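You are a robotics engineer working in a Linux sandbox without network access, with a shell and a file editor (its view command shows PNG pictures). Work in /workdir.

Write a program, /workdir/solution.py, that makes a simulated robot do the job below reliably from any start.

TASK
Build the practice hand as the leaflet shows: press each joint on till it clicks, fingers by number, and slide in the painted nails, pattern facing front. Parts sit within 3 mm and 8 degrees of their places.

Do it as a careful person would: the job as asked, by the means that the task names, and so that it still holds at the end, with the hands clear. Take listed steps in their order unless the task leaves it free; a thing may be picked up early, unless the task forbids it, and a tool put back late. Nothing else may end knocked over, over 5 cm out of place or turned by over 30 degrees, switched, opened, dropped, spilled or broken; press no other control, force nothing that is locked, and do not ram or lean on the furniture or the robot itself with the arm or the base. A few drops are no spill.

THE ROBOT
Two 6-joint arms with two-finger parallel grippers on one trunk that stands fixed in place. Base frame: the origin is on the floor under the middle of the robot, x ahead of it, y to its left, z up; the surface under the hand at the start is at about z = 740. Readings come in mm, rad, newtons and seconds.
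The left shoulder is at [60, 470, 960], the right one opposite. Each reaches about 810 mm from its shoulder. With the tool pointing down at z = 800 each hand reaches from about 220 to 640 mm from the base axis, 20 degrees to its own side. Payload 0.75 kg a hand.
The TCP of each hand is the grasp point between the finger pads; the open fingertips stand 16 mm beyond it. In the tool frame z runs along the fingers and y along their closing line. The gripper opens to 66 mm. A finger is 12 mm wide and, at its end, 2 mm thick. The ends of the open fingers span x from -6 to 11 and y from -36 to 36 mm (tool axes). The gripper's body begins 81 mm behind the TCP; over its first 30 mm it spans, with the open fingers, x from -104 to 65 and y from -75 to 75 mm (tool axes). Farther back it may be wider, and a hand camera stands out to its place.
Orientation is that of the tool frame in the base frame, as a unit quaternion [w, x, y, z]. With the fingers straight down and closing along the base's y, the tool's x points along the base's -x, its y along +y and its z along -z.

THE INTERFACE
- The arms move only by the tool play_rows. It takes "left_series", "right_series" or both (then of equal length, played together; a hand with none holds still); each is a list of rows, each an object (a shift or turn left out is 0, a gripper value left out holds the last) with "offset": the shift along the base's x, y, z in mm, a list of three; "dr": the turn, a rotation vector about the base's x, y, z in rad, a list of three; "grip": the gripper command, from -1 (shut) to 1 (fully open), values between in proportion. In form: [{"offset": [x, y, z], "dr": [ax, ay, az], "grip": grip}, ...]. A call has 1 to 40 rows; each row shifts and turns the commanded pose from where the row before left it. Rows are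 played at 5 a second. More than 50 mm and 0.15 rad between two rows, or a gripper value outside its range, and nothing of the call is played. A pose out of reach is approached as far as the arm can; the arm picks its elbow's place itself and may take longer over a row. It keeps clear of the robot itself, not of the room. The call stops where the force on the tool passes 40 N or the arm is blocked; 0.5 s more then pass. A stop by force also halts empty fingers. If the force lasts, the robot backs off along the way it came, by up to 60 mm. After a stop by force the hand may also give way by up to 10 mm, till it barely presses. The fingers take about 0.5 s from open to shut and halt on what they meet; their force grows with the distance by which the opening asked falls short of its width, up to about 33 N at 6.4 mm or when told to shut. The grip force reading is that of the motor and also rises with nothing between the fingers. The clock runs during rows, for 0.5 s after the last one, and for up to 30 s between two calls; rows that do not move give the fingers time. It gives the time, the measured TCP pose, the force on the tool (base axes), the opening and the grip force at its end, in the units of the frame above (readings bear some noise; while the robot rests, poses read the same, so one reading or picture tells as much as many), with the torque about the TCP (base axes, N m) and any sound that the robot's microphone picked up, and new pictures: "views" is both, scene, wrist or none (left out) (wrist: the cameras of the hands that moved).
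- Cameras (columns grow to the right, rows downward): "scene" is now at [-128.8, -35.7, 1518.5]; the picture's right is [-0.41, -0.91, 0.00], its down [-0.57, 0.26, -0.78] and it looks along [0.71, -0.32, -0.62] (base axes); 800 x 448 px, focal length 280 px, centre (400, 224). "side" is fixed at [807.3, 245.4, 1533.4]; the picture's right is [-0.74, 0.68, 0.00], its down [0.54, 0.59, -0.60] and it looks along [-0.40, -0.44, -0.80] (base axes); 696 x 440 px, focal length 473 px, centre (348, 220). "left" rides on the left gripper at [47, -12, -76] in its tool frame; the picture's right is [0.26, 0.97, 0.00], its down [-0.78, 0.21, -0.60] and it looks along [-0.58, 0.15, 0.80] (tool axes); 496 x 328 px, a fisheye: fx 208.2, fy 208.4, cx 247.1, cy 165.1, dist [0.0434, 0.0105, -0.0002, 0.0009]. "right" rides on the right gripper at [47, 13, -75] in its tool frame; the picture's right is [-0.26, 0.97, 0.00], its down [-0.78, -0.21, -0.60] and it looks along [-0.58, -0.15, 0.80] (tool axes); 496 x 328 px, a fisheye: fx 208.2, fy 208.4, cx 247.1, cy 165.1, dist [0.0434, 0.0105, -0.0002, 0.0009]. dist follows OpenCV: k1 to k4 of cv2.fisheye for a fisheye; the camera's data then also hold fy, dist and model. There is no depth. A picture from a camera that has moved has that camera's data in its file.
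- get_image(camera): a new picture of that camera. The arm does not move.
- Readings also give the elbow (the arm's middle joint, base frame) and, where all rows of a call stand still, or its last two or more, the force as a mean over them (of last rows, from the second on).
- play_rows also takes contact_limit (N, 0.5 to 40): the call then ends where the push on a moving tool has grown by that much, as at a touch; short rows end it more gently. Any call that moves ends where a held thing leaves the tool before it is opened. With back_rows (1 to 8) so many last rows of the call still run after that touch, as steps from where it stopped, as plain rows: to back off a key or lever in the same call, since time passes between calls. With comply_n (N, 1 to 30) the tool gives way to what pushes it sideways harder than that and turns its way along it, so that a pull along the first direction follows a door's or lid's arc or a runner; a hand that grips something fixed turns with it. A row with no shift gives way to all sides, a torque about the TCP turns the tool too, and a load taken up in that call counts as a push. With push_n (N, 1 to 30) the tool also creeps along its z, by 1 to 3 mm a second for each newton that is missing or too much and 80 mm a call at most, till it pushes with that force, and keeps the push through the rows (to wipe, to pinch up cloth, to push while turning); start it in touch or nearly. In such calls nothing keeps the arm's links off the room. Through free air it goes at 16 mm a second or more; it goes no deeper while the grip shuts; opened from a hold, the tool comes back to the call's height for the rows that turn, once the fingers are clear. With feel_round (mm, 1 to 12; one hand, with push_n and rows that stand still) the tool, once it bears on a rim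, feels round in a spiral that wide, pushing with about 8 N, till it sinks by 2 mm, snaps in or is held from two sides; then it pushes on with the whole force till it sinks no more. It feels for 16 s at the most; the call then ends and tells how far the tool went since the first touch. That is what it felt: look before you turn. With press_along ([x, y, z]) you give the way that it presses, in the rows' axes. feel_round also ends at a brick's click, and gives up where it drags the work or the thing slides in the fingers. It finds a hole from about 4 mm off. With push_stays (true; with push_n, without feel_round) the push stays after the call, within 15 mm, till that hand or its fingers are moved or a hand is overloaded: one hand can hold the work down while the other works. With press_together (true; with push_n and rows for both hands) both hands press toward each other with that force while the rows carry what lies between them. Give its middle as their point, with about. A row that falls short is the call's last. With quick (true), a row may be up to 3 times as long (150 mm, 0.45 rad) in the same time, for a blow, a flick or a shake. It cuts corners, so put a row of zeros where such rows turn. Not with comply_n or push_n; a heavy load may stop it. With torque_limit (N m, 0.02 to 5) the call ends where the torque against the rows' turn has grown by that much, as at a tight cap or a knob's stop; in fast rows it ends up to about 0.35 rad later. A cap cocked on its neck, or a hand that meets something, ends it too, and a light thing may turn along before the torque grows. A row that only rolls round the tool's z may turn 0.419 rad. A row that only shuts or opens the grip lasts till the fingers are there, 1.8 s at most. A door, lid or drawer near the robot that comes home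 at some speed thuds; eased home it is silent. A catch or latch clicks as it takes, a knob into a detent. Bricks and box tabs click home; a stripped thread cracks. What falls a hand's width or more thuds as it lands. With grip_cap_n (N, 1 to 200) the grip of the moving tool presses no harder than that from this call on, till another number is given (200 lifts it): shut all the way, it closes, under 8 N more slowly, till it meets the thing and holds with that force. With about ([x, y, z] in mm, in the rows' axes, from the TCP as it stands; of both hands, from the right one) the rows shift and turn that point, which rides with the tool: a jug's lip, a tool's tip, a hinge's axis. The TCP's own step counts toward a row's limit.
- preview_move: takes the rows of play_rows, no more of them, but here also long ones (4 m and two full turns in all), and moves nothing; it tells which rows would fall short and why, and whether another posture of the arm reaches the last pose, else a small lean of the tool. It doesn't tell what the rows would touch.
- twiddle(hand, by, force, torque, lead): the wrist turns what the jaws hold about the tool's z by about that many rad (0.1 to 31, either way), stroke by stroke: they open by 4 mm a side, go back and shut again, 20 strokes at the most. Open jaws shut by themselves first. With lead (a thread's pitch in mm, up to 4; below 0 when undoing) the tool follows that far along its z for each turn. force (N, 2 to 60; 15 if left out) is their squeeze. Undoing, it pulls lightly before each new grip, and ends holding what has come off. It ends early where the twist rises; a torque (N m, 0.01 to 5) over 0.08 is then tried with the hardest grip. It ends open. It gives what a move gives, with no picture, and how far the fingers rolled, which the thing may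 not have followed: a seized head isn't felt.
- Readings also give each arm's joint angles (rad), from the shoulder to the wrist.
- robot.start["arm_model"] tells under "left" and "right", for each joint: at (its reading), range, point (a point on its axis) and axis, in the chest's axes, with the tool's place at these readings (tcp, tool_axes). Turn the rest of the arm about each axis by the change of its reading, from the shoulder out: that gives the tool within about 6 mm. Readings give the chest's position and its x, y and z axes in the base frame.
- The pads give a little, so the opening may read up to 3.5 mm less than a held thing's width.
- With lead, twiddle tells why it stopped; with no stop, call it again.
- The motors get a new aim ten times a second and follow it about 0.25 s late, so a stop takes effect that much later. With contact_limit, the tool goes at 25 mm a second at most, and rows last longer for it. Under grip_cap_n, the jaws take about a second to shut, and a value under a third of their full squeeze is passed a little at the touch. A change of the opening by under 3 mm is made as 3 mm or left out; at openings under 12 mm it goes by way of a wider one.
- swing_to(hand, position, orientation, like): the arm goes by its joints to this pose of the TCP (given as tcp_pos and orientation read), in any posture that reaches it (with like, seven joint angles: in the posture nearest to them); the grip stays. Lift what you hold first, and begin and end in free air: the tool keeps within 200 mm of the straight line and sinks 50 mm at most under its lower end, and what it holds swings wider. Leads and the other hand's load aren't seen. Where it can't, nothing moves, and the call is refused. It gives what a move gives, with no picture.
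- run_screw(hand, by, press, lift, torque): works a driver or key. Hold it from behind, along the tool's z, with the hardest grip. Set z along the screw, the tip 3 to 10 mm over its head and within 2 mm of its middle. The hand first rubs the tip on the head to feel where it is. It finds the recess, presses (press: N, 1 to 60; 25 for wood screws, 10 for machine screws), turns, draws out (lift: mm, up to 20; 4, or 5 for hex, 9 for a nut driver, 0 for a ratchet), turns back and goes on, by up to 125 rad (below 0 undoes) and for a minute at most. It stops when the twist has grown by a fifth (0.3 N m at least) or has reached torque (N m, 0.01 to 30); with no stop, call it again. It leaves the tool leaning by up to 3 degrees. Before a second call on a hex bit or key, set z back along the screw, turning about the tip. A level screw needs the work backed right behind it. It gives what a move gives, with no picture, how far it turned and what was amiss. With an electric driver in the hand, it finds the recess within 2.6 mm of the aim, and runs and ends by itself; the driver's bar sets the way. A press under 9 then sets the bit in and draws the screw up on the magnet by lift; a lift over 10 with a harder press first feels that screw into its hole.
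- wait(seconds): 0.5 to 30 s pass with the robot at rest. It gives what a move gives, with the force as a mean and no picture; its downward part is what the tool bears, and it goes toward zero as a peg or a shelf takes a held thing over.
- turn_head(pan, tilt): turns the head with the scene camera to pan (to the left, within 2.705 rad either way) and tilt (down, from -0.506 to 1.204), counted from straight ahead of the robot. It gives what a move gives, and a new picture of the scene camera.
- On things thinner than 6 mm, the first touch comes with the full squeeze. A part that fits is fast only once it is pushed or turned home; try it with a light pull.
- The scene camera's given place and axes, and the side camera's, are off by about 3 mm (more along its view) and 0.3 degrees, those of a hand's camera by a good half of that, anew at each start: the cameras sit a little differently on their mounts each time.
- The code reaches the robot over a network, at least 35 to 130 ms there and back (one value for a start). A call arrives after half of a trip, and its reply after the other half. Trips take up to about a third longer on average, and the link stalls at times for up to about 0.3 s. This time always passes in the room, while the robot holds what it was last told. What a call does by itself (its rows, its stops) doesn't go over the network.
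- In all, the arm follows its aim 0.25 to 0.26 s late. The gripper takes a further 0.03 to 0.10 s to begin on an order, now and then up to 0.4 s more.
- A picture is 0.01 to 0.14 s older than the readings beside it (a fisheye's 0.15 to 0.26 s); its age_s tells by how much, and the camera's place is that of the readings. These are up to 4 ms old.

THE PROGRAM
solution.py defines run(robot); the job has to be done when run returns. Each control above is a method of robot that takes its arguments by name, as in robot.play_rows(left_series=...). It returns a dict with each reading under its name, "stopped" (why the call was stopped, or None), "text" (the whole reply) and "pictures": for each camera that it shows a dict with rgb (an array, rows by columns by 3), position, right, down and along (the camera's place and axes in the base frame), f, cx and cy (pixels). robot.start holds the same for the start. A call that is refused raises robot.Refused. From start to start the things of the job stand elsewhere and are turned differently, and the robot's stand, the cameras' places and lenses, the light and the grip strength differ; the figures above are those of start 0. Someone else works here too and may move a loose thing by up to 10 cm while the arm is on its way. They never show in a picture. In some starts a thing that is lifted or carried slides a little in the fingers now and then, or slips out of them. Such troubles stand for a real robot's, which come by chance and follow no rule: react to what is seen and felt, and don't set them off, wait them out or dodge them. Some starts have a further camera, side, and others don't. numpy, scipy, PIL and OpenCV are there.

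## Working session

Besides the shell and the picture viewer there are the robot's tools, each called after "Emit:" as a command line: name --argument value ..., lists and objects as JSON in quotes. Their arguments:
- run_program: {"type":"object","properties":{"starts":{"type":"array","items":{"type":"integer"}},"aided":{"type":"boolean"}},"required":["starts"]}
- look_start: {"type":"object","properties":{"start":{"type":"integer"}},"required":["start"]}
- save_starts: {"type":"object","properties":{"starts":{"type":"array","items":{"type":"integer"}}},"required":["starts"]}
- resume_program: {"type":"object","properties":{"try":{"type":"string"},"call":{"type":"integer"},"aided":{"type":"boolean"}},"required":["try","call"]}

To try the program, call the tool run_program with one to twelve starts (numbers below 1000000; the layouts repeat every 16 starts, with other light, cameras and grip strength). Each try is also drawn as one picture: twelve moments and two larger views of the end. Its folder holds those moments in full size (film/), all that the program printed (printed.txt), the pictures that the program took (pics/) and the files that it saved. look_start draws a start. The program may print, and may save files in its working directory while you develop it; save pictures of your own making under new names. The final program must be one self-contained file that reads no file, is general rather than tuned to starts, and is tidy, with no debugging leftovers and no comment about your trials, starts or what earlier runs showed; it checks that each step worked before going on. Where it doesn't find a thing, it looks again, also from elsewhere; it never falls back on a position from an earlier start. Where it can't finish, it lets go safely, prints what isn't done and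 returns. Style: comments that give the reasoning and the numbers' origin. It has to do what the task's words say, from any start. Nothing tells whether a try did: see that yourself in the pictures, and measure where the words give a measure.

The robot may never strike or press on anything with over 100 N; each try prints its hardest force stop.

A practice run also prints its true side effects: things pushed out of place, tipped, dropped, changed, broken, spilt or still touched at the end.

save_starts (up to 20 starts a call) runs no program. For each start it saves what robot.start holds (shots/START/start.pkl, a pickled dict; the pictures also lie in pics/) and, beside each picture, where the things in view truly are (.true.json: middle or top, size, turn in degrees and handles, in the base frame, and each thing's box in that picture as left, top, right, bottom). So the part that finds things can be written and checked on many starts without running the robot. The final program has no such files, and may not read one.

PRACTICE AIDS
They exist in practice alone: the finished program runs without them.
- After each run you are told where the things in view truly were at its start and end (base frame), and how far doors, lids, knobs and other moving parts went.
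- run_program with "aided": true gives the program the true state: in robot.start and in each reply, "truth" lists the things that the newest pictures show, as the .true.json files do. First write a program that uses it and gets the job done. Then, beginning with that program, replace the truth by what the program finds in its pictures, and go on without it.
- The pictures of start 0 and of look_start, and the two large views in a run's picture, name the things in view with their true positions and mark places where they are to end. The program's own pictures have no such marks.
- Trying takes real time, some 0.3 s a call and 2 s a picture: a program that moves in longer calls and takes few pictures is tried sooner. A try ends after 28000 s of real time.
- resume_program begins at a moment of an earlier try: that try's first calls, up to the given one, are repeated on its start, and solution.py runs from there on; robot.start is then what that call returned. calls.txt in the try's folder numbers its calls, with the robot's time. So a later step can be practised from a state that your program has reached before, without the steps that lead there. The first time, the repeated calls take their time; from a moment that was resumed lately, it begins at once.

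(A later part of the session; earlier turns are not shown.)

```bash
cd /workdir && cat src/c_vision.py src/f_parts.py
```

```text
# ---------------------------------------------------------------- fitting shapes to pictures

def edge_probes():
    """For each pair of paints, the mix of R, G and B that rises from the second to the first.

    Hue is used where it differs, as shadows leave it alone. Where neither hue nor
    brightness differs much, the edge's sign is open and it counts for little.
    """
    colours = np.array(list(PAINT.values()), float)
    bright = colours.mean(1)
    hue = colours / bright[:, None]
    by_hue = hue[:, None] - hue[None]
    by_light = np.log(bright[:, None] / bright[None])
    coloured = norm(by_hue, axis=2) > 0.25
    vague = ~coloured & (np.abs(by_light) <= 0.3)
    return np.where(coloured[..., None], unit(by_hue), np.where(vague, 1, np.sign(by_light))[..., None] / 3), vague


PROBE, VAGUE = edge_probes()
GAMMA = 1.4    # undoes enough of the tone curve that bright things measure no wider than they are


def camera_pose(picture):
    u, _, v = np.linalg.svd(np.c_[picture['right'], picture['down'], picture['along']])
    pose = shift(*picture['position'])
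    pose[:3, :3] = u @ v
    return pose


class View:
    """A picture, the frame of its camera and the bodies that are expected in it."""

    def __init__(self, picture, frame, bodies):
        self.image = picture['rgb'].astype(np.float32)
        self.frame, self.bodies = frame, list(bodies)
        self.focal = np.array([picture['f'], picture.get('fy', picture['f'])])
        self.centre = np.array([picture['cx'], picture['cy']])
        self.fisheye = picture.get('dist')

    def bend(self, angle):
        return np.polyval(np.r_[self.fisheye[::-1], 1], angle ** 2)

    def project(self, points):
        """Pixels of points that are given in the camera's axes."""
        if self.fisheye is None:
            return self.centre + self.focal * points[:, :2] / np.maximum(points[:, 2:], 1)
        aside = np.hypot(points[:, X], points[:, Y]) + 1e-9
        angle = np.arctan2(aside, points[:, Z])
        return self.centre + self.focal * points[:, :2] * (angle * self.bend(angle) / aside)[:, None]

    def pixels(self, points):
        return self.project(apply(inv(self.frame.world()), points))

    def rays(self, pixels):
        flat = (pixels - self.centre) / self.focal
        if self.fisheye is None:
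            return unit(np.c_[flat, np.ones(len(flat))])
        angle = radius = norm(flat, axis=1) + 1e-9
        for _ in range(6):
            angle = radius / self.bend(angle)
        return np.c_[flat * (np.sin(angle) / radius)[:, None], np.cos(angle)]

    def inside(self, pixels, margin=4):
        within = ((pixels > margin) & (pixels < np.array(self.image.shape[1::-1]) - 1 - margin)).all(1)
        # The fisheye's picture is black outside a circle of 235 px.
        return within if self.fisheye is None else within & (norm(pixels - self.centre, axis=1) < 235 - margin)

    def cast(self, rays, bodies=None):
        """Depth, paint and body number of what each ray meets first."""
        camera = self.frame.world()
        depth, paint, owner = np.full(len(rays), 1e4), np.full(len(rays), INK['room']), np.full(len(rays), -1)
        for number, body in enumerate(self.bodies if bodies is None else bodies):
            local = inv(body.world()) @ camera
            turned = rays @ local[:3, :3].T
            for solid in body.solids:
                reach = solid.hit(local[:3, 3], turned)
                nearer = reach < depth
                depth[nearer], paint[nearer], owner[nearer] = reach[nearer], solid.paint, number
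        return depth, paint, owner

    def outline(self, bodies, gap=3.):
        """Points some px apart on the visible edges of bodies, with normals and the paints on both sides."""
        found = []
        for number, body in enumerate(bodies):
            seen = inv(self.frame.world()) @ body.world()
            eye = inv(seen)[:3, 3]
            for shape in body.shapes:
                edges = shape.outline(eye)
                if not len(edges):
                    continue
                start, end = shape.points[edges[:, 0]], shape.points[edges[:, 1]]
                length = self.focal[0] * np.arccos(np.clip((unit(start - eye) * unit(end - eye)).sum(1), -1, 1))
                length = np.minimum(length, np.sqrt(60 * length))    # long straight edges need few points
                run = np.r_[0, np.cumsum(length)]
                pitch = np.clip(run[-1] / 16, 1, gap)
                at = np.arange(pitch / 2, run[-1], pitch)
                edge = np.searchsorted(run, at) - 1
                local = start[edge] + (end - start)[edge] * ((at - run[edge]) / length[edge])[:, None]
                paints = (shape.inner, shape.outer) if isinstance(shape, Mark) else (-1, -1)
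                found.append((local, apply(seen, local), unit((end - start)[edge]) @ seen[:3, :3].T,
                              np.tile([number, self.bodies.index(body), *paints], (len(at), 1))))
        if not found:
            return None
        local, point, tangent, tag = map(np.concatenate, zip(*found))
        keep = self.inside(self.project(point)) & (point[:, Z] > 10) & (norm(point, axis=1) > 30)
        local, point, tangent, tag = local[keep], point[keep], tangent[keep], tag[keep]
        pixel, distance = self.project(point), norm(point, axis=1)
        normal = unit(self.project(point + 0.01 * tangent) - pixel)[:, ::-1] * [1, -1]
        rays = np.vstack([unit(point), self.rays(pixel + 1.2 * normal), self.rays(pixel - 1.2 * normal)])
        depth, paint, owner = (a.reshape(3, -1) for a in self.cast(rays))
        mark = tag[:, 2] >= 0
        inner, outer = np.where(mark, tag[:, 2], paint[1]), np.where(mark, tag[:, 3], paint[2])
        keep = depth[0] > distance - np.where(mark, 1.5, 0.3)
        # Leave out what grazes something in front, and edges between equal paints.
        in_front = (owner[1:] != tag[:, 1]) & (depth[1:] < distance - 6)
        keep &= ~(in_front & (paint[1:] != INK['table']) & (paint[1:] != INK['board'])).any(0)
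        keep &= (inner != outer) | (np.abs(depth[1] - depth[2]) > 12) & (inner == INK['skin'])
        if not keep.any():
            return None
        own = owner[1:] == tag[:, 1]
        outward = np.where(own[0] == own[1], np.sign(depth[1] - depth[2]), own[1] * 2 - 1) * ~mark
        found = {'local': local, 'pixel': pixel, 'normal': normal, 'body': tag[:, 0], 'outward': outward,
                 'doubt': np.hypot(1, 0.4 * self.focal[0] / distance),    # the shapes are true to about 0.2 mm
                 'probe': PROBE[inner, outer], 'vague': VAGUE[inner, outer]}
        return {name: values[keep] for name, values in found.items()}

    def find_edges(self, outline, reach):
        """Offset along each normal (px) of the best edge within reach, and how much it counts."""
        offsets = np.arange(-reach - 1.5, reach + 1.6, 0.5)
        normal = outline['normal'][:, None]
        across = outline['pixel'][:, None] + normal * offsets[:, None]
        colour = sum(cv2.remap(self.image, (across + k * normal[..., ::-1] * [1, -1]).astype(np.float32), None,
                               cv2.INTER_CUBIC, borderMode=cv2.BORDER_REPLICATE) for k in (-1, 0, 1)) / 3
        level = np.maximum(colour.mean((1, 2)), 1)[:, None]
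        colour = np.maximum(colour, 1) ** GAMMA
        signal = (colour * outline['probe'][:, None]).sum(2) / colour.mean((1, 2))[:, None]
        slope = (signal[:, 4:] + signal[:, 3:-1] - signal[:, 1:-3] - signal[:, :-4]) / (2 * GAMMA) * level / (level + 25)
        slope = np.where(outline['vague'][:, None], np.abs(slope), slope)
        middle, offsets = slope[:, 1:-1], offsets[3:-3]
        peak = (middle >= slope[:, :-2]) & (middle > slope[:, 2:])
        score = peak * np.minimum(middle, 0.15 + 0.2 * middle) * np.exp(-0.5 * (offsets / reach) ** 2)
        best = score.argmax(1)
        before, top, after = (slope[np.arange(len(best)), best + k] for k in range(3))
        weight = np.clip((top - 0.025) / 0.06, 0, 1) * (score.max(1) > 0) * np.where(outline['vague'], 0.3, 1)
        offset = offsets[best] + 0.25 * (before - after) / np.minimum(before - 2 * top + after, -1e-9)
        return np.where(weight > 0, offset, 0), weight

    def best_shift(self, outline, reach):
        """The shift of the whole outline (px) that lays it on the most edges."""
        stride = 2 if reach > 12 else 1
        image = cv2.GaussianBlur(self.image, (0, 0), 0.6 + 0.6 * stride)
        level = cv2.blur(image.mean(2), (7, 7))[..., None] + 25
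        slopes = np.dstack([cv2.Sobel(image, cv2.CV_32F, *d) / level for d in ((1, 0), (0, 1))]) * (1 + stride) / 6
        slopes = np.pad(slopes, ((reach, reach), (reach, reach), (0, 0)))
        steps = np.arange(-reach, reach + 1, stride)
        votes = np.zeros((len(steps), len(steps)))
        sure = ~outline['vague']
        for (u, v), normal, probe in zip(np.round(outline['pixel'][sure]).astype(int), outline['normal'][sure],
                                         outline['probe'][sure]):
            window = slopes[v:v + 2 * reach + 1:stride, u:u + 2 * reach + 1:stride]
            votes += np.clip(window @ np.outer(normal, probe).ravel(), -0.05, 0.12)
        votes -= 0.1 * max(votes.max(), 1e-6) * (steps ** 2 + steps[:, None] ** 2) / reach ** 2
        row, column = np.unravel_index(votes.argmax(), votes.shape)
        return steps[[column, row]]

    def equations(self, outline, bodies, goal, frames):
        """How each outline point moves with each frame's pose and each body's swelling; how far its goal is (px)."""
        camera = self.frame.world()
        placed = np.array([body.world() for body in bodies])[outline['body']]
        world = np.einsum('nij,nj->ni', placed[:, :3, :3], outline['local']) + placed[:, :3, 3]
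        point = apply(inv(camera), world)
        pixel, normal = self.project(point), outline['normal']
        slope = np.stack([((self.project(point + 0.01 * e) - pixel) * normal).sum(1) / 0.01 for e in np.eye(3)], 1)
        slope = slope @ camera[:3, :3].T
        columns = []
        for frame in frames:
            sign = np.array([(frame in body.chain()) - (frame in self.frame.chain()) for body in bodies])
            pose = frame.world()
            columns.append(np.c_[slope @ pose[:3, :3], np.cross(world - pose[:3, 3], slope) @ pose[:3, :3]]
                           * sign[outline['body'], None])
        columns.append(np.eye(len(bodies))[outline['body']] * outline['outward'][:, None])
        return np.hstack(columns), ((goal - pixel) * normal).sum(1)


def spread(mm, degrees, axes=np.eye(4)):
    """Inverse covariance of a pose that is known to so many mm and degrees (one number or one for each axis).

    With axes, the pose itself, the numbers count in its parent's axes instead of its own.
    """
    turned = np.kron(np.eye(2), axes[:3, :3])
    return turned.T @ np.diag(1 / np.r_[np.broadcast_to(mm, 3), rad(np.broadcast_to(degrees, 3))] ** 2) @ turned


def sliding(mm, degrees):
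    """What is known of a thing that may have slid and turned so far on a level top."""
    return spread((mm, mm, 0.02), (0.02, 0.02, degrees))


class Fit:
    """Moves frames till the outlines of bodies lie on the edges in the views.

    free gives each frame that may move the inverse covariance of its present pose. Blur makes
    a body look some 0.3 px wider or narrower; that is fitted too, or it would pass for distance.
    """

    def __init__(self, views, bodies, free, reaches=(5, 3, 2), search=0):
        self.frames, self.bodies = list(free), list(bodies)
        before = [frame.pose.copy() for frame in self.frames]
        prior = block_diag(*free.values(), np.eye(len(bodies)) / 0.3 ** 2)
        self.swelling = np.zeros(len(bodies))
        for stage, reach in enumerate(reaches):
            matches = []
            for view in views:
                outline = view.outline(self.bodies)
                if outline:
                    if search and not stage:
                        outline['pixel'] += view.best_shift(outline, search)
                    offset, weight = view.find_edges(outline, reach)
                    matches.append((view, outline, outline['pixel'] + outline['normal'] * offset[:, None], weight))
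            for k in range(5):
                self.normal = prior.copy()
                pull = -prior @ np.concatenate([untwist(inv(b) @ f.pose) for b, f in zip(before, self.frames)]
                                               + [self.swelling])
                scale = max(0.45, 0.3 * reach * 0.7 ** k)    # px; wider misses count less and less
                self.hits, self.tried = np.zeros((2, len(self.bodies)))
                for view, outline, goal, weight in matches:
                    slopes, miss = view.equations(outline, self.bodies, goal, self.frames)
                    miss -= self.swelling[outline['body']] * outline['outward']
                    doubt = scale * outline['doubt']
                    trust = weight / (2 * doubt) ** 2 / (1 + (miss / doubt) ** 2 * bool(k or stage))
                    self.normal += (slopes.T * trust) @ slopes
                    pull += slopes.T @ (trust * miss)
                    sure = ~outline['vague']
                    np.add.at(self.tried, outline['body'], sure)
                    np.add.at(self.hits, outline['body'], sure & (weight > 0) & (np.abs(miss) < 0.8 * outline['doubt']))
                change = np.linalg.solve(self.normal, pull)
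                self.swelling += change[6 * len(free):]
                for frame, six in zip(self.frames, change[:6 * len(free)].reshape(-1, 6)):
                    frame.pose = frame.pose @ twist(six)

    def share(self, body=None):
        """The part of a body's outline (or of all) that lies on edges."""
        pick = slice(None) if body is None else self.bodies.index(body)
        return np.sum(self.hits[pick]) / max(np.sum(self.tried[pick]), 1)

    def merit(self):
        """For comparing guesses: the outline that is found less that which isn't."""
        return 2 * self.hits.sum() - self.tried.sum()

    def information(self, frame):
        i = 6 * self.frames.index(frame)
        return np.linalg.inv(np.linalg.inv(self.normal)[i:i + 6, i:i + 6])


# ---------------------------------------------------------------- parts and their grasps

PAD_MIDDLE = 3.5    # of the pointed pads, along the tool's x
JAW_ROOM = 9.       # the jaws open by so much more than a part's width
# pose: of the tool in the part's axes; pressing: the cost of pressing the part on so;
# makeshift: above 0, the cost of a grasp in which a lying part may turn, good only for moving it.
GRASP = np.dtype([('pose', float, (4, 4)), ('width', float), ('opening', float), ('pressing', float), ('makeshift', float)])
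TILTS = (0, 15, 30, 37, 45, 52, 60, 75, 90, 105, 120, 135)
AROUND = np.arange(0, 360, 15)


def grasp_family(width, azimuths, tilts, heights, depths, x=0., pressing=0.):
    """Grasps across a part's axis; depth is how far along the jaws the axis lies.

    Pressing wants the camera on the low side, where it sees the joint, and a deep, low, steep grip.
    """
    azimuth, tilt, roll, height, depth = grid(azimuths, tilts, (0, 180), heights, depths)
    grasps = np.zeros(len(tilt), GRASP)
    grasps['pose'] = shift(x, 0, height) @ leaning(azimuth, tilt, roll) @ shift(-PAD_MIDDLE, 0, -depth)
    cost = pressing + ((tilt - 25) / 40) ** 2 + roll * tilt / 3000 + (depth - min(depths)) / 8 + (height - min(heights)) / 40
    grasps['pressing'] = np.where(tilt <= 80, cost, np.inf)
    grasps['width'], grasps['opening'] = width, min(width + JAW_ROOM, OPEN)
    return grasps


def makeshift_grasps(part):
    """Grasps from above with the very ends of the jaws, to get a lying finger or tip out of a tight place."""
    across = grid((0, -15, 15, -30, 30, -45, 45), np.linspace(7, part.trunk - 7, 4), (0,))
    by_ends = grid((-70, 70, 90), (part.length / 2,), (-4, 0, 4))
    askew, along, aside = np.hstack([across, by_ends])
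    k, flip, pitch, lean, room = grid(np.arange(len(askew)), (0, 180), np.arange(-60, 61, 10), (0, -12, 12), (JAW_ROOM, 5))
    askew, along, aside = rad(askew[k]), along[k], aside[k]
    pose = part.world()
    heading = np.arctan2(pose[Y, Z], pose[X, Z])
    tools = (shift(*(pose[:3, 3] + np.outer(along, pose[:3, Z])).T) @ turn(Z, heading + askew + rad(flip))
             @ turn(X, rad(lean)) @ shift(x=aside) @ leaning(0, pitch) @ shift(-PAD_MIDDLE, 0, -13))
    sine, cosine = np.abs(np.sin(askew)), np.cos(askew) + 1e-3
    grasps = np.zeros(len(k), GRASP)
    grasps['pose'], grasps['pressing'] = inv(pose) @ tools, np.inf
    grasps['width'] = np.round(np.minimum((18 + 10 * sine) / cosine, part.length * sine + 18 * cosine))
    grasps['opening'] = grasps['width'] + room
    grasps['makeshift'] = (0.1 + sine + np.abs(aside) / 8 + (JAW_ROOM - room) / 4 + np.abs(lean) / 40
                           + np.abs(along - part.trunk / 2) / 40 + (pitch / 100) ** 2)
    return grasps[grasps['opening'] <= OPEN]


def shapes_of(kind, number):
    if kind in ('finger', 'nail'):
        return {'finger': finger_shapes, 'nail': nail_shapes}[kind](number)
    return {'cuff': cuff_shapes, 'palm': palm_shapes, 'tip': tip_shapes}[kind]()


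@functools.lru_cache(None)
def grasps_of(kind, length):
    if kind == 'cuff':
        families = [grasp_family(41.3, (0, 180), TILTS, (13,), (8,)),
                    grasp_family(57.1, (90, 270), TILTS, (13,), (8,), pressing=0.7)]
    elif kind == 'palm':
        families = [grasp_family(27.5, (0, 180), TILTS[:7], (68,), (4,), x, pressing=abs(x) / 10) for x in (-25, 0, 25)]
    elif kind == 'nail':
        families = [grasp_family(2, (0, 180), TILTS[:8] + (68,), (32,), (10,)),
                    grasp_family(11, (90, 270), TILTS[:9] + (68,), (32,), (10,), pressing=1.5)]
    else:
        families = [grasp_family(18.3, AROUND, TILTS, (14, 20) if length < 40 else (14, 22, length - 18), (5, 11))]
    grasps = np.concatenate(families)
    if kind == 'palm':    # the only part that is large enough to reach the hand or its camera
        hand = np.vstack([hand_points(OPEN)[1], (47, 0, -70)])
        solids = Frame(None, None, palm_shapes()).solids
        room = [min(solid.distance(apply(pose, hand)).min() for solid in solids) for pose in grasps['pose']]
        grasps = grasps[np.array(room) > 10]
    return grasps


class Part(Frame):
    """A part of the kit, wherever it is."""

    def __init__(self, kind, number=0):
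        super().__init__(np.eye(4), None, shapes_of(kind, number))
        self.kind, self.number = kind, number
        self.name = kind + (' %d' % number if number else '')
        self.paint = {'cuff': 'green', 'nail': COLOUR.get(number)}.get(kind, 'skin')
        self.round = kind in ('finger', 'tip')
        self.length = max(solid.points[:, Z].max() for solid in self.solids)
        self.trunk = self.length - PEG_HEIGHT * (kind in ('finger', 'palm'))
        self.grasps = grasps_of(kind, self.length)
        self.grasp = None     # the one it is held by
        self.shunned = []     # poses of the tool, in its axes, that have failed
        self.fixed = False    # on its seat for good
        self.fetched = False
        self.last_seen = None

    def middle(self):
        return apply(self.world(), (0, 0, self.trunk / 2))

    def lying(self):
        return abs(self.world()[Z, Z]) < 0.7

    def rests(self):
        """How it can rest on a level top at the origin: standing, face down and face up."""
        lying = turn(X, np.pi / 2) @ shift(z=-self.trunk / 2)
        height = max(solid.points[:, Y].max() for solid in self.solids)
        return [np.eye(4), shift(z=height) @ lying, shift(z=height) @ turn(Y, np.pi) @ lying]

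    def lookalikes(self):
        """Turns about its middle after which it looks much the same."""
        middle = shift(z=self.trunk / 2)
        turns = [turn(Z, np.pi)]
        if self.round:
            turns += [turn(X, np.pi), turn(Y, np.pi)] + list(turn(Z, rad([-135, -90, -45, 45, 90, 135])))
        return [middle @ some @ inv(middle) for some in turns]


def grips(arm, part, grasp):
    """Whether the shut jaws are as far apart as they would be with the part between them."""
    if grasp['makeshift'][0]:
        return arm.width > 12
    return max(0.3, grasp['width'][0] - 4) < arm.width < grasp['width'][0] + 4


# ---------------------------------------------------------------- choosing grasps

REGRASP = 2.5    # the cost of putting a part down and taking it anew


def holding_cost(arm, places, grasps, relief, coarse=False):
    """For each pose of a part and each grasp, the cost of taking or leaving it there: by joints and room."""
    upward = np.einsum('pi,gij->pgj', places[:, Z, :3], grasps['pose'][:, :3, :3])    # in the tool's axes
    unfit = (np.abs(places[:, Z, Z, None]) > 0.7) & (grasps['makeshift'] > 0)
    # Slanting jaws would tip a standing part, and past 17 degrees the lower one can't get under a lying one.
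    place, grasp = np.nonzero((np.abs(upward[..., Y]) < 0.3) & (upward[..., Z] < -0.15) & ~unfit)
    costs = np.full(upward.shape[:2], np.inf)
    if len(place):
        tools = places[place] @ grasps['pose'][grasp]
        left = spare(arm.joints_for(tools))
        if not coarse:
            left = np.minimum(left, spare(arm.joints_for(shift(z=45) @ tools)) + 0.05)
        for opening in np.unique(grasps['opening']):
            these = (left > 0) & (grasps['opening'][grasp] == opening)
            costs[place[these], grasp[these]] = (1.5 * np.clip(1 - left[these] / 0.25, 0, 1) ** 2
                                                 + relief.cost(tools[these], opening, coarse))
    return costs + 8 * upward[..., Y] ** 2


def pressing_cost(arm, seat, grasps, relief):
    """The same for pressing a part on; near a straight wrist the force readings go wild."""
    costs = grasps['pressing'].copy()
    some = np.isfinite(costs)
    if some.any():
        costs[some] += (holding_cost(arm, seat[None], grasps[some], relief)[0]
                        + 4 * np.clip(0.6 - arm.joints_for(seat @ grasps['pose'][some])[:, 4], 0, 1))
    return costs


def taking_cost(arms, part, grasps, relief):
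    """For each arm and grasp, the cost of taking a part where it is."""
    costs = np.array([holding_cost(arm, part.world()[None], grasps, relief)[0] for arm in arms]) + grasps['makeshift']
    for pose in part.shunned:
        off = untwist(inv(pose) @ grasps['pose'])
        costs += 1.5 * ((norm(off[:, :3], axis=1) < 20) & (norm(off[:, 3:], axis=1) < 0.35))
    return costs


def tightness(arms, part, relief):
    """The cost of the easiest way to get hold of a part."""
    cost = taking_cost(arms, part, part.grasps, relief).min()
    if cost > 1 and part.round and part.lying():
        cost = min(cost, taking_cost(arms, part, makeshift_grasps(part), relief).min())
    return cost


class Plan:
    """The cheapest way to bring a part to its seat, by way of the given resting poses if need be.

    Unless it is due, the part is only brought as far as the first of these.
    """

    def __init__(self, arms, part, seat, rests, relief, due=True):
        self.arms, self.part, self.seat, self.rests, self.relief, self.due = arms, part, seat, rests, relief, due
        self.pressing = np.array([pressing_cost(arm, seat, part.grasps, relief) for arm in arms])

    def by_rests(self):
        """The cost from each resting pose on, and from each grasp by way of one; with up to three regrasps."""
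        resting = np.array([holding_cost(arm, self.rests, self.part.grasps, self.relief, True) for arm in self.arms])
        onward = np.inf
        for _ in range(3):
            values = REGRASP + (resting + np.minimum(self.pressing, onward)[:, None]).min((0, 2))
            onward = (resting + values[:, None]).min(1, initial=np.inf)
        return values, onward

    def first_grasp(self):
        """Cost, arm and grasp for taking the part where it is."""
        grasps = self.part.grasps
        taking = taking_cost(self.arms, self.part, grasps, self.relief)
        total = taking + (self.pressing if self.due else np.inf)
        if total.min() > REGRASP + 0.5:
            total = np.minimum(total, taking + self.by_rests[1])
        if total.min() > 2 * REGRASP + 1 and self.part.round and self.part.lying():
            makeshift = makeshift_grasps(self.part)
            taking = taking_cost(self.arms, self.part, makeshift, self.relief)
            grasps, total = np.r_[grasps, makeshift], np.c_[total, taking + 2 * REGRASP + 1]
        arm, grasp = np.unravel_index(total.argmin(), total.shape)
        return total.min(), self.arms[arm], grasps[grasp:grasp + 1].copy()

    def destination(self, arm, grasp):
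        """Where to bring the part as it lies in the jaws: the seat, a resting pose or nowhere."""
        direct = pressing_cost(arm, self.seat, grasp, self.relief)[0] if self.due else np.inf
        if direct <= REGRASP + self.pressing.min() + 1 < np.inf:
            return self.seat
        rests, values = self.rests, self.by_rests[0]
        if grasp['makeshift'][0]:    # it goes down as it was taken, only turned about the vertical
            taken = self.part.world()
            lying = rests[:, Z, Y] * np.sign(taken[Z, Y]) > 0.7
            rests, values = rests[lying], values[lying]
            rests = rests @ twist(np.r_[0, 0, 0, Rotation.align_vectors(taken[Z, :3], rests[0, Z, :3])[0].inv().as_rotvec()])
        total = holding_cost(arm, shift(z=2) @ rests, grasp, self.relief)[:, 0] + np.minimum(values, 50)
        least = total.min(initial=np.inf)
        if np.isfinite(min(direct, least)):
            return self.seat if direct <= least else rests[total.argmin()]
```

```bash
cd /workdir && cat src/g_finding.py src/h_bench.py
```

```text
# ---------------------------------------------------------------- finding things

TABLE = 740.    # from the robot's description
# log(R / G) and log(B / G) of the coloured things, against white; measured in the hands' pictures.
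HUES = {'skin': (0.21, -0.17), 'green': (-0.2, -0.12), 'orange': (0.55, -0.25), 'blue': (-0.3, 0.19),
        'pink': (0.4, 0.2), 'purple': (0.22, 0.52), 'board': (-0.1, 0.08)}


def find_board(view, board, stand):
    """Places the board where its four sides and its stand are darker inside than outside; tells if it fits there."""
    pitch = 5.
    x, y = grid(np.arange(150, 900, pitch), np.arange(-700, 700, pitch))
    pixels = view.pixels(np.c_[x, y, np.full(len(x), TABLE + BOARD_THICKNESS)]).astype(np.float32).reshape(150, -1, 2)
    light = np.log(10 + cv2.remap(view.image.mean(2), pixels, None, cv2.INTER_LINEAR, borderMode=cv2.BORDER_REPLICATE))
    u, v = grid(*[np.arange(-70, 71) * pitch] * 2)
    in_reach = (np.abs(x - 500) < 200) & (np.abs(y) < 300)    # of both hands
    best = (-np.inf,)
    for yaw in rad(np.arange(-130, -49, 2.5)):
        along, across, _ = apply(turn(Z, -yaw), np.c_[u, v, 0 * u]).T
        rims = [(np.hypot(u, v) - 58, True)] + [rim for sign in (1, -1) for rim in (
            (sign * along - 300, np.abs(across) < 105), (sign * across - 105, np.abs(along) < 300))]
        score = 0
        for outside, span in rims:
            light_band, dark_band = (span & (np.abs(outside - middle) < 8) for middle in (8, -8))
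            kernel = light_band / light_band.sum() - dark_band / dark_band.sum()
            score += np.minimum(cv2.filter2D(light, -1, kernel.reshape(141, 141)), 0.3).ravel() * in_reach
        best = max(best, (score.max(), x[score.argmax()], y[score.argmax()], yaw))
    board.pose = shift(best[1], best[2], TABLE + BOARD_THICKNESS) @ turn(Z, best[3])
    return Fit([view], [board, stand], {board: sliding(10, 5)}, (4, 3, 2)).share() > 0.55


class Sight(View):
    """A view that is kept to find things in: its camera and the jaws stay where they were."""
    STRIDE = 2    # px between the rays that tell what is hidden

    def __init__(self, view, fixtures, jaws, casts):
        vars(self).update(vars(view))
        self.frame = Frame(view.frame.world())
        self.fixtures = self.bodies = fixtures + [Frame(jaw.world(), None, jaw.shapes) for jaw in jaws]
        self.size = self.image[::self.STRIDE, ::self.STRIDE].shape[:2]
        pixels = self.STRIDE * np.stack(grid(*map(np.arange, self.size))[::-1], 1).astype(float)
        self.beams = self.rays(pixels)
        self.depth, paint, _ = self.cast(self.beams)
        self.depth[~self.inside(pixels) | self.grown(paint == INK['robot'], 3)] = 0
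        # The board's own colour tells the cast of light and camera; casts holds that of its first pictures.
        logs = np.log(cv2.GaussianBlur(self.image, (0, 0), 0.8) + 2)
        self.hue = (logs[..., [0, 2]] - logs[..., [1]]).reshape(-1, 2)
        on_board = self.hue.reshape(self.image.shape[:2] + (2,))[::self.STRIDE, ::self.STRIDE].reshape(-1, 2)
        on_board = on_board[(paint == INK['board']) & (self.depth > 0)]
        if len(casts) < 5 and len(on_board) > 300:
            casts.append(np.median(on_board, axis=0) - HUES['board'])
        self.hue -= np.median(casts, axis=0) if casts else 0

    def grown(self, mask, by):
        return cv2.dilate(np.uint8(mask).reshape(self.size), np.ones((2 * by + 1,) * 2)).ravel() > 0

    def covered(self, bodies):
        return self.grown(self.cast(self.beams, bodies)[2] >= 0, 1)

    def sample(self, points):
        """For points in space: the hue seen there, the ray's number and a weight, which is 0 where hidden."""
        local = apply(inv(self.frame.world()), points)
        distance = norm(local, axis=1)
        column, row = np.clip(np.round(self.project(local)), 0, np.array(self.image.shape[1::-1]) - 1).astype(int).T
        beam = row // self.STRIDE * self.size[1] + column // self.STRIDE
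        weight = (self.depth[beam] > distance - 3) * (local[:, Z] > 0) * np.minimum(self.focal[0] / distance, 1)
        return self.hue[row * self.image.shape[1] + column], beam, weight.astype(np.float32)


def shows(hues, paint):
    """Whether each hue is that of a paint; shade deepens it, and gloss and blur pale it."""
    share = (hues @ [1, 1j]) / complex(*HUES[paint])
    return (np.abs(np.angle(share)) < 0.42) & (np.abs(share) > 0.55) & (np.abs(share) < 1.9)


def ground(board, places):
    """The height of board or table at some places."""
    local = apply(inv(board.world()), np.c_[places, np.zeros(len(places))])
    return TABLE + BOARD_THICKNESS * (np.abs(local[:, :2]) < (300, 105)).all(1)


def clutter(sights, board, parts):
    """The height of what else stands on the table, for the cells of a relief.

    A column rises as long as it looks coloured from most sides, or isn't seen at all.
    """
    places = Relief.places().reshape(Relief.SIZE + (2,))[2::5, 2::5]
    size, places = places.shape[:2], places.reshape(-1, 2)
    hidden = [sight.covered(parts) for sight in sights]
    tops = np.full(len(places), TABLE)
    rising = np.nonzero(ground(board, places) == TABLE)[0]
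    for z in TABLE + np.arange(5, 115, 10):
        votes = np.zeros(len(rising))
        for sight, mask in zip(sights, hidden):
            hues, beam, weight = sight.sample(np.c_[places[rising], np.full(len(rising), z)])
            votes += weight * np.where(mask[beam], -0.01, (norm(hues, axis=1) > 0.16) - 0.6)
        rising = rising[votes >= 0]
        tops[rising] = z + 15
    tops = cv2.morphologyEx(tops.reshape(size), cv2.MORPH_OPEN, np.ones((2, 2)))
    return np.kron(cv2.dilate(tops, np.ones((3, 3))), np.ones((5, 5)))


def nails_in_rack(sights, board):
    """The number of the nail in each slot, by colour; the one without a colour is the thumb's."""
    x, z = grid((-3, 0, 3), (18, 24, 30))
    votes = np.zeros((len(RACK_SLOTS), 6))
    for sight, (k, slot) in itertools.product(sights, enumerate(RACK_SLOTS)):
        hues, _, weight = sight.sample(apply(board.world(), np.c_[x, 0 * x, z] + slot))
        votes[k, 2:] += [weight @ shows(hues, COLOUR[n]) for n in (2, 3, 4, 5)]
    return max(itertools.permutations(COLOUR), key=lambda order: votes[range(5), order].sum())


def leeway(pose, mm, degrees):
    """What is known of a resting part; a lying one may be propped up on something."""
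    if abs(pose[Z, Z]) > 0.7:
        return spread((mm, mm, 0.5), (1, 1, degrees), pose)
    return spread((mm, 1.5, mm), (degrees, degrees, degrees))


class Search:
    """Looks for loose parts of one paint: first where all sights agree on its colour, then by their outlines."""
    CELL, LEVELS, YAWS = 2., (8., 24., 40.), rad(np.arange(0, 360, 10))

    def __init__(self, sights, board, stand, known, paint):
        self.sights, self.board, self.known, self.paint = sights, board, list(known), paint
        axes = np.arange(230, 800, self.CELL), np.arange(-520, 420, self.CELL)    # the table within reach
        self.size, self.places = tuple(map(len, axes)), np.stack(grid(*axes), 1)
        self.ground = ground(board, self.places) + 17 * (norm(self.places - stand.world()[:2, 3], axis=1) < 55)
        points = np.vstack([np.c_[self.places, self.ground + level] for level in self.LEVELS])
        self.samples = []
        for sight in sights:
            hues, beam, weight = sight.sample(points)
            self.samples.append((shows(hues, paint), beam, weight))
        self.spent = np.zeros(len(points), bool)
        self.explain(self.known)

    def explain(self, parts):
        """What these parts cover in the pictures says nothing about others."""
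        for sight, (_, beam, weight) in zip(self.sights, self.samples):
            weight[sight.covered(parts)[beam]] = 0

    def stencil(self, part, pose):
        """The cells that a resting part fills, level by level."""
        steps = np.arange(-(part.length // 4 + 22), part.length // 4 + 23) * self.CELL
        z, x, y = grid(self.LEVELS, steps, steps)
        points = apply(inv(pose), np.c_[x, y, z])
        filled = np.zeros(len(points), bool)
        for solid in part.solids:
            near = np.nonzero(norm(points - solid.middle, axis=1) < solid.radius)[0]
            filled[near] |= (solid.distance(points[near]) < 0) & (solid.paint == INK[self.paint])
        return filled.reshape(len(self.LEVELS), len(steps), -1).astype(np.float32)

    def guesses(self, stencils, demand):
        """Parts and poses whose stencils fit the best spot about equally well.

        A cell counts for a part where more than the share demand of the sights shows the paint.
        """
        agreed = sum(weight * (shown - demand) for shown, _, weight in self.samples) / (
            sum(weight for _, _, weight in self.samples) + 0.5)
        agreed = np.where(self.spent, -0.3, agreed).astype(np.float32).reshape((-1,) + self.size)
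        scores = np.array([sum(cv2.filter2D(layer, -1, cells, borderType=cv2.BORDER_CONSTANT)
                               for layer, cells in zip(agreed, stencil) if cells.any()).ravel() / np.sqrt(stencil.sum())
                           for _, _, _, stencil in stencils])
        spot = self.places[scores.max(0).argmax()]
        near = np.nonzero(norm(self.places - spot, axis=1) < 12)[0]
        scores, best = scores[:, near], {}
        for (part, rest, yaw, _), row in zip(stencils, scores):
            if row.max() > max(0.8, 0.75 * scores.max(), best.get((part, rest), (0,))[0]):
                best[part, rest] = row.max(), near[row.argmax()], yaw
        return spot, [(part, rest, cell, yaw) for (part, rest), (_, cell, yaw) in best.items()]

    def poses(self, part, rest, cell, yaw):
        """A blob doesn't tell which way round a part is, unless it stands on a keyed holder."""
        at = shift(*self.places[cell], self.ground[cell])
        if rest:
            return [at @ turn(Z, yaw + half) @ pose for half in (0, np.pi) for pose in part.rests()[1:]]
        if not part.round:
            return [at @ turn(Z, yaw + half) for half in (0, np.pi)]
        holders = [self.board.world() @ shift(*place) for place in HOLDERS]
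        return ([pose for pose in holders if norm(pose[:3, 3] - at[:3, 3]) < 5]
                or [at @ turn(Z, angle) for angle in self.YAWS[::4]])

    def judge(self, part, pose):
        """Fits a guess to the nearest sights; its merit is the outline that is found less that which isn't."""
        part.parent, part.pose = None, pose
        for sight in self.sights:
            sight.bodies = sight.fixtures + self.known + [part]
        clear = [-sight.sample(part.middle()[None] + 3 * UP)[2][0] for sight in self.sights]
        sights = [self.sights[k] for k in np.argsort(clear)[:7]]
        # Each camera may be a millimetre off, which mustn't count against a guess.
        cameras = {sight.frame: sight.frame.pose for sight in sights}
        fit = Fit(sights, [part], {part: leeway(pose, 3, 8), **dict.fromkeys(cameras, spread(0.7, 0.01))}, (5, 3, 2))
        for camera, was in cameras.items():
            camera.pose = was
        return fit.merit(), fit.share(), part.pose

    def find(self, wanted):
        """Gives poses to the wanted parts that it finds and returns these."""
        wanted, found = list(wanted), []
        stencils = {part.name: [(rest, yaw, self.stencil(part, turn(Z, yaw) @ part.rests()[rest])) for rest in (0, 1)
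                                for yaw in self.YAWS[:36 if part.kind == 'palm' else 18 if rest or not part.round else 1]]
                    for part in {part.name: part for part in wanted}.values()}
        # Labels and pegs break up the paint of the smallest parts, so less is asked in the end.
        for demand in [0.7] * (len(wanted) + 1) + [0.55] * 4:
            if not wanted:
                break
            spot, guesses = self.guesses([(part, *entry) for part in {part.name: part for part in wanted}.values()
                                          for entry in stencils[part.name]], demand)
            if not guesses:
                continue
            judged = sorted(((*self.judge(part, pose), part) for part, *guess in guesses
                             for pose in self.poses(part, *guess)), key=lambda entry: -entry[0])
            merit, share, pose, part = judged[0]
            if part.round and abs(pose[Z, Z]) < 0.7:    # it may lie rolled to one side, though it seldom does
                judged += [(*self.judge(part, pose @ turn(Z, roll)), part) for roll in rad([-135, -90, -45, 45, 90, 135])]
                _, share, pose, part = max(judged, key=lambda entry: entry[0] + 15 * abs(entry[2][Z, Y]))
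            self.told(spot, sorted(judged, key=lambda entry: -entry[0] - 15 * abs(entry[2][Z, Y])))
            if share > 0.55:
                part.pose = pose
                wanted.remove(part)
                found.append(part)
                self.known.append(part)
                self.explain([part])
            self.spent |= np.tile(norm(self.places - spot, axis=1) < (10 if share > 0.35 else 30), len(self.LEVELS))
        return found

    def told(self, spot, judged):
        pass


# ---------------------------------------------------------------- what is on the bench

def note(*things):    # DEV
    print(' ', *[t if isinstance(t, str) else np.round(np.array(t) * ([1, 1, 1, 57.3, 57.3, 57.3] if np.size(t) == 6 else 1), 1) for t in things])    # DEV


def describe(M):    # DEV
    z = M[:3, 2]    # DEV
    return 'az%d t%d%s%s' % (np.degrees(np.arctan2(z[1], z[0])), np.degrees(np.arccos(np.clip(-z[2], -1, 1))) + .5, 'H' if M[2, 0] > 0.05 else '', 's' if abs(M[2, 1]) > .1 else '')    # DEV


FOUND = 0.55    # a thing is where it is thought to be if this share of its outline lies on edges


class Bench:
    """The arms, the kit and what else stands near it, as far as they have been seen."""

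    def __init__(self, robot):
        self.robot = robot
        self.arms = [Arm(robot, hand) for hand in SIDE]
        self.board = Frame(np.eye(4), None, board_shapes())
        self.stand = Frame(np.eye(4), self.board, stand_shapes())
        self.parts = []
        self.missing = [Part('cuff'), Part('palm')] + [part for n in COLOUR for part in (
            Part('finger', n), Part('tip'), Part('nail', n))]
        self.clutter = TABLE + 110    # till it has been seen, the table is taken to be as high as the palm
        self.board_found = False
        self.lay_floor()

    def lay_floor(self):
        """The heights of everything but the kit."""
        places = Relief.places()
        floor = np.maximum(ground(self.board, places), np.ravel(self.clutter))
        floor[places[:, X] < 175] = 893          # the robot's own platform
        floor[np.abs(places[:, Y]) > 590] = 1500    # the hands stay within the robot's width
        if self.board_found:
            # The leaflet leans back somewhere behind the board; there is room there only about the parts that were found.
            aside, behind, _ = apply(inv(self.board.pose), np.c_[places, floor]).T
            foot = 150.
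            for x, y, _ in (apply(inv(self.board.pose), part.middle()) for part in self.parts):
                foot = np.maximum(foot, y + 24 - 0.15 * np.abs(aside - x))
            floor = np.maximum(floor, TABLE + 2.5 * (behind - foot))
        self.floor = floor.reshape(Relief.SIZE)

    def held(self, arm):
        return next((part for part in self.parts if part.parent is arm.tool), None)

    def loose(self):
        return [part for part in self.parts if part.parent is None]

    def assembly(self):
        """The stand and what is fast on it; cuff and nails have too much play to tell its pose."""
        return [self.stand] + [part for part in self.parts if part.fixed and part.kind not in ('cuff', 'nail')]

    def landmarks(self):
        return [self.board] + self.assembly()

    def other(self, arm):
        return self.arms[arm is self.arms[0]]

    def lose(self, part):
        part.attach(None)
        part.fixed, part.last_seen = False, part.middle()
        self.parts.remove(part)
        self.missing.append(part)

    def relief(self, without=(), arm=None, further=()):
        """All there is but for some parts; with one of the arms and further bodies if these are given."""
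        bodies = [body for body in [self.board, self.stand] + self.parts if body not in without and self.board_found]
        return Relief(self.floor, [apply(body.world(), body.cloud(1.2)) for body in bodies + list(further)]
                      + ([arm_cloud(arm)] if arm else []))

    def view(self, arm):
        return View(arm.picture(), arm.camera, [self.board, self.stand] + self.parts + arm.jaws + self.other(arm).jaws)

    def sight(self, view, casts):
        return Sight(view, [self.board, self.stand], [jaw for arm in self.arms for jaw in arm.jaws], casts)

    def stand_may_slide(self, mm):
        """The stand is round, so pictures tell little of its turn till the palm is on."""
        return sliding(mm, mm if self.assembly()[1:] else mm / 15)

    def fit_tool(self, arm, view, stand_within):
        known = len(arm.sightings)
        if known:
            free = {arm.tool: spread(6, 2) if known < 6 else spread(1.5, 0.5), self.stand: self.stand_may_slide(stand_within)}
            return Fit([view], self.landmarks(), free, *(((8, 5, 3, 2), 16) if known < 6 else ((6, 4, 3, 2), 0)))
        # Before its first picture the wrist may be some 4 degrees off, more than one fit can find.
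        fits = []
        for roll, spin in ((0, 0), (1, 0), (-1, 0), (0, 1), (0, -1), (1, -1), (-1, 1)):
            arm.tool.pose = arm.pose_at(arm.q + [0, 0, 0, 0.07 * roll, 0, 0.07 * spin])
            fits.append((Fit([view], self.landmarks(), {arm.tool: spread(12, 4)}, (10, 6, 4, 2), 30), arm.tool.pose))
            if fits[-1][0].share() > 0.8:
                break
        fit, arm.tool.pose = max(fits, key=lambda pair: pair[0].hits.sum())
        return fit

    def follow_stand(self, view):
        """Looks for a stand that has slid farther than a fit reaches; tells if it was found."""
        before, found = self.stand.pose, []
        for x, y in sorted(zip(*grid(*[np.arange(-100, 101, 25)] * 2)), key=lambda offset: norm(offset)):
            self.stand.pose = before @ shift(x, y)
            fit = Fit([view], self.assembly(), {self.stand: sliding(15, 10)}, (8, 5, 3, 2), 20)
            if fit.share() > FOUND and fit.hits.sum() > 40:
                found.append((fit.merit(), self.stand.pose))
                if fit.share() > 0.7:
                    break
        self.stand.pose = max(found, key=lambda pair: pair[0])[1] if found else before
        return bool(found)

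    def look(self, arm, stand_within=0.5):
        """Takes a picture and fits the tool's pose to it, and that of the stand, which may have slid."""
        view, tool, stand = self.view(arm), arm.tool.pose, self.stand.pose
        fit = self.fit_tool(arm, view, stand_within)
        if len(arm.sightings) >= 6 and fit.hits[1:].sum() < 0.4 * fit.tried[1:].sum() - 15:
            arm.tool.pose, self.stand.pose = tool, stand
            note('stand?', fit.hits, fit.tried)    # DEV
            fit = self.fit_tool(arm, view, 3 if self.follow_stand(view) else stand_within)
        self.seen(arm, view, fit, tool)    # DEV
        if fit.share() > 0.5:
            arm.learn(fit.information(arm.tool))
        else:
            arm.tool.pose = tool
        return view

    def locate(self, views, part, prior, search=0, guesses=()):
        """Fits a part to views, also from other guesses of its pose; it stays as it was unless it is found."""
        before, fits = part.pose, []
        for pose in [before, *guesses]:
            part.pose = pose
            fit = Fit(views, [part], {part: prior(pose)}, (6, 4, 3, 2), search)
            # Another guess has to be clearly better.
            fits.append((fit.merit() + (0 if fits else 8 + 0.15 * fit.tried.sum()), fit, part.pose))
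        _, fit, pose = max(fits, key=lambda entry: entry[0])
        found = fit.share() >= FOUND
        part.pose = pose    # DEV
        self.located(views, part, fits, fit, before)    # DEV
        part.pose = pose if found else before
        return found

    def locate_resting(self, views, part):
        guesses = [part.pose @ some for some in part.lookalikes()] if part.round else ()
        return self.locate(views, part, lambda pose: leeway(pose, 2, 5), 12, guesses)

    def locate_load(self, views, part, doubt=False):
        """Fits how the part lies in the jaws; it may have slid along them or swung between them."""
        guesses = [part.pose @ some for some in part.lookalikes()] if doubt and part.round else ()
        if self.locate(views, part, lambda pose: spread((1.5, 0.5, 1.5), (4, 5, 4), pose), 0, guesses):
            return True
        pads = shift(PAD_MIDDLE, 0, 8)
        guesses = [pads @ turn(Y, swing) @ inv(pads) @ part.pose for swing in rad([-45, -30, -15, 15, 30, 45])]
        return self.locate(views, part, lambda pose: spread((5, 0.5, 5), (4, 10, 4), pose), 24, guesses)

    def check_loose(self, sight):
        """Gives up the loose parts whose colour is missing where they should be in plain view."""
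        for part in self.loose():
            if part.kind != 'nail':
                points = apply(part.world(), part.solids[0].cloud(8) * 0.6 + 0.4 * part.solids[0].middle)
                hues, _, weight = sight.sample(points)
                owner = sight.cast(unit(apply(inv(sight.frame.world()), points)), self.parts)[2]
                plain = (weight > 0.6) & (owner == self.parts.index(part))
                if plain.mean() > 0.6 and shows(hues[plain], part.paint).mean() < 0.15:
                    note('gone', part.name, part.middle())    # DEV
                    self.lose(part)

    def seen(self, *a): pass    # DEV
    def located(self, *a): pass    # DEV
    def checkpoint(self, *a): pass    # DEV
```

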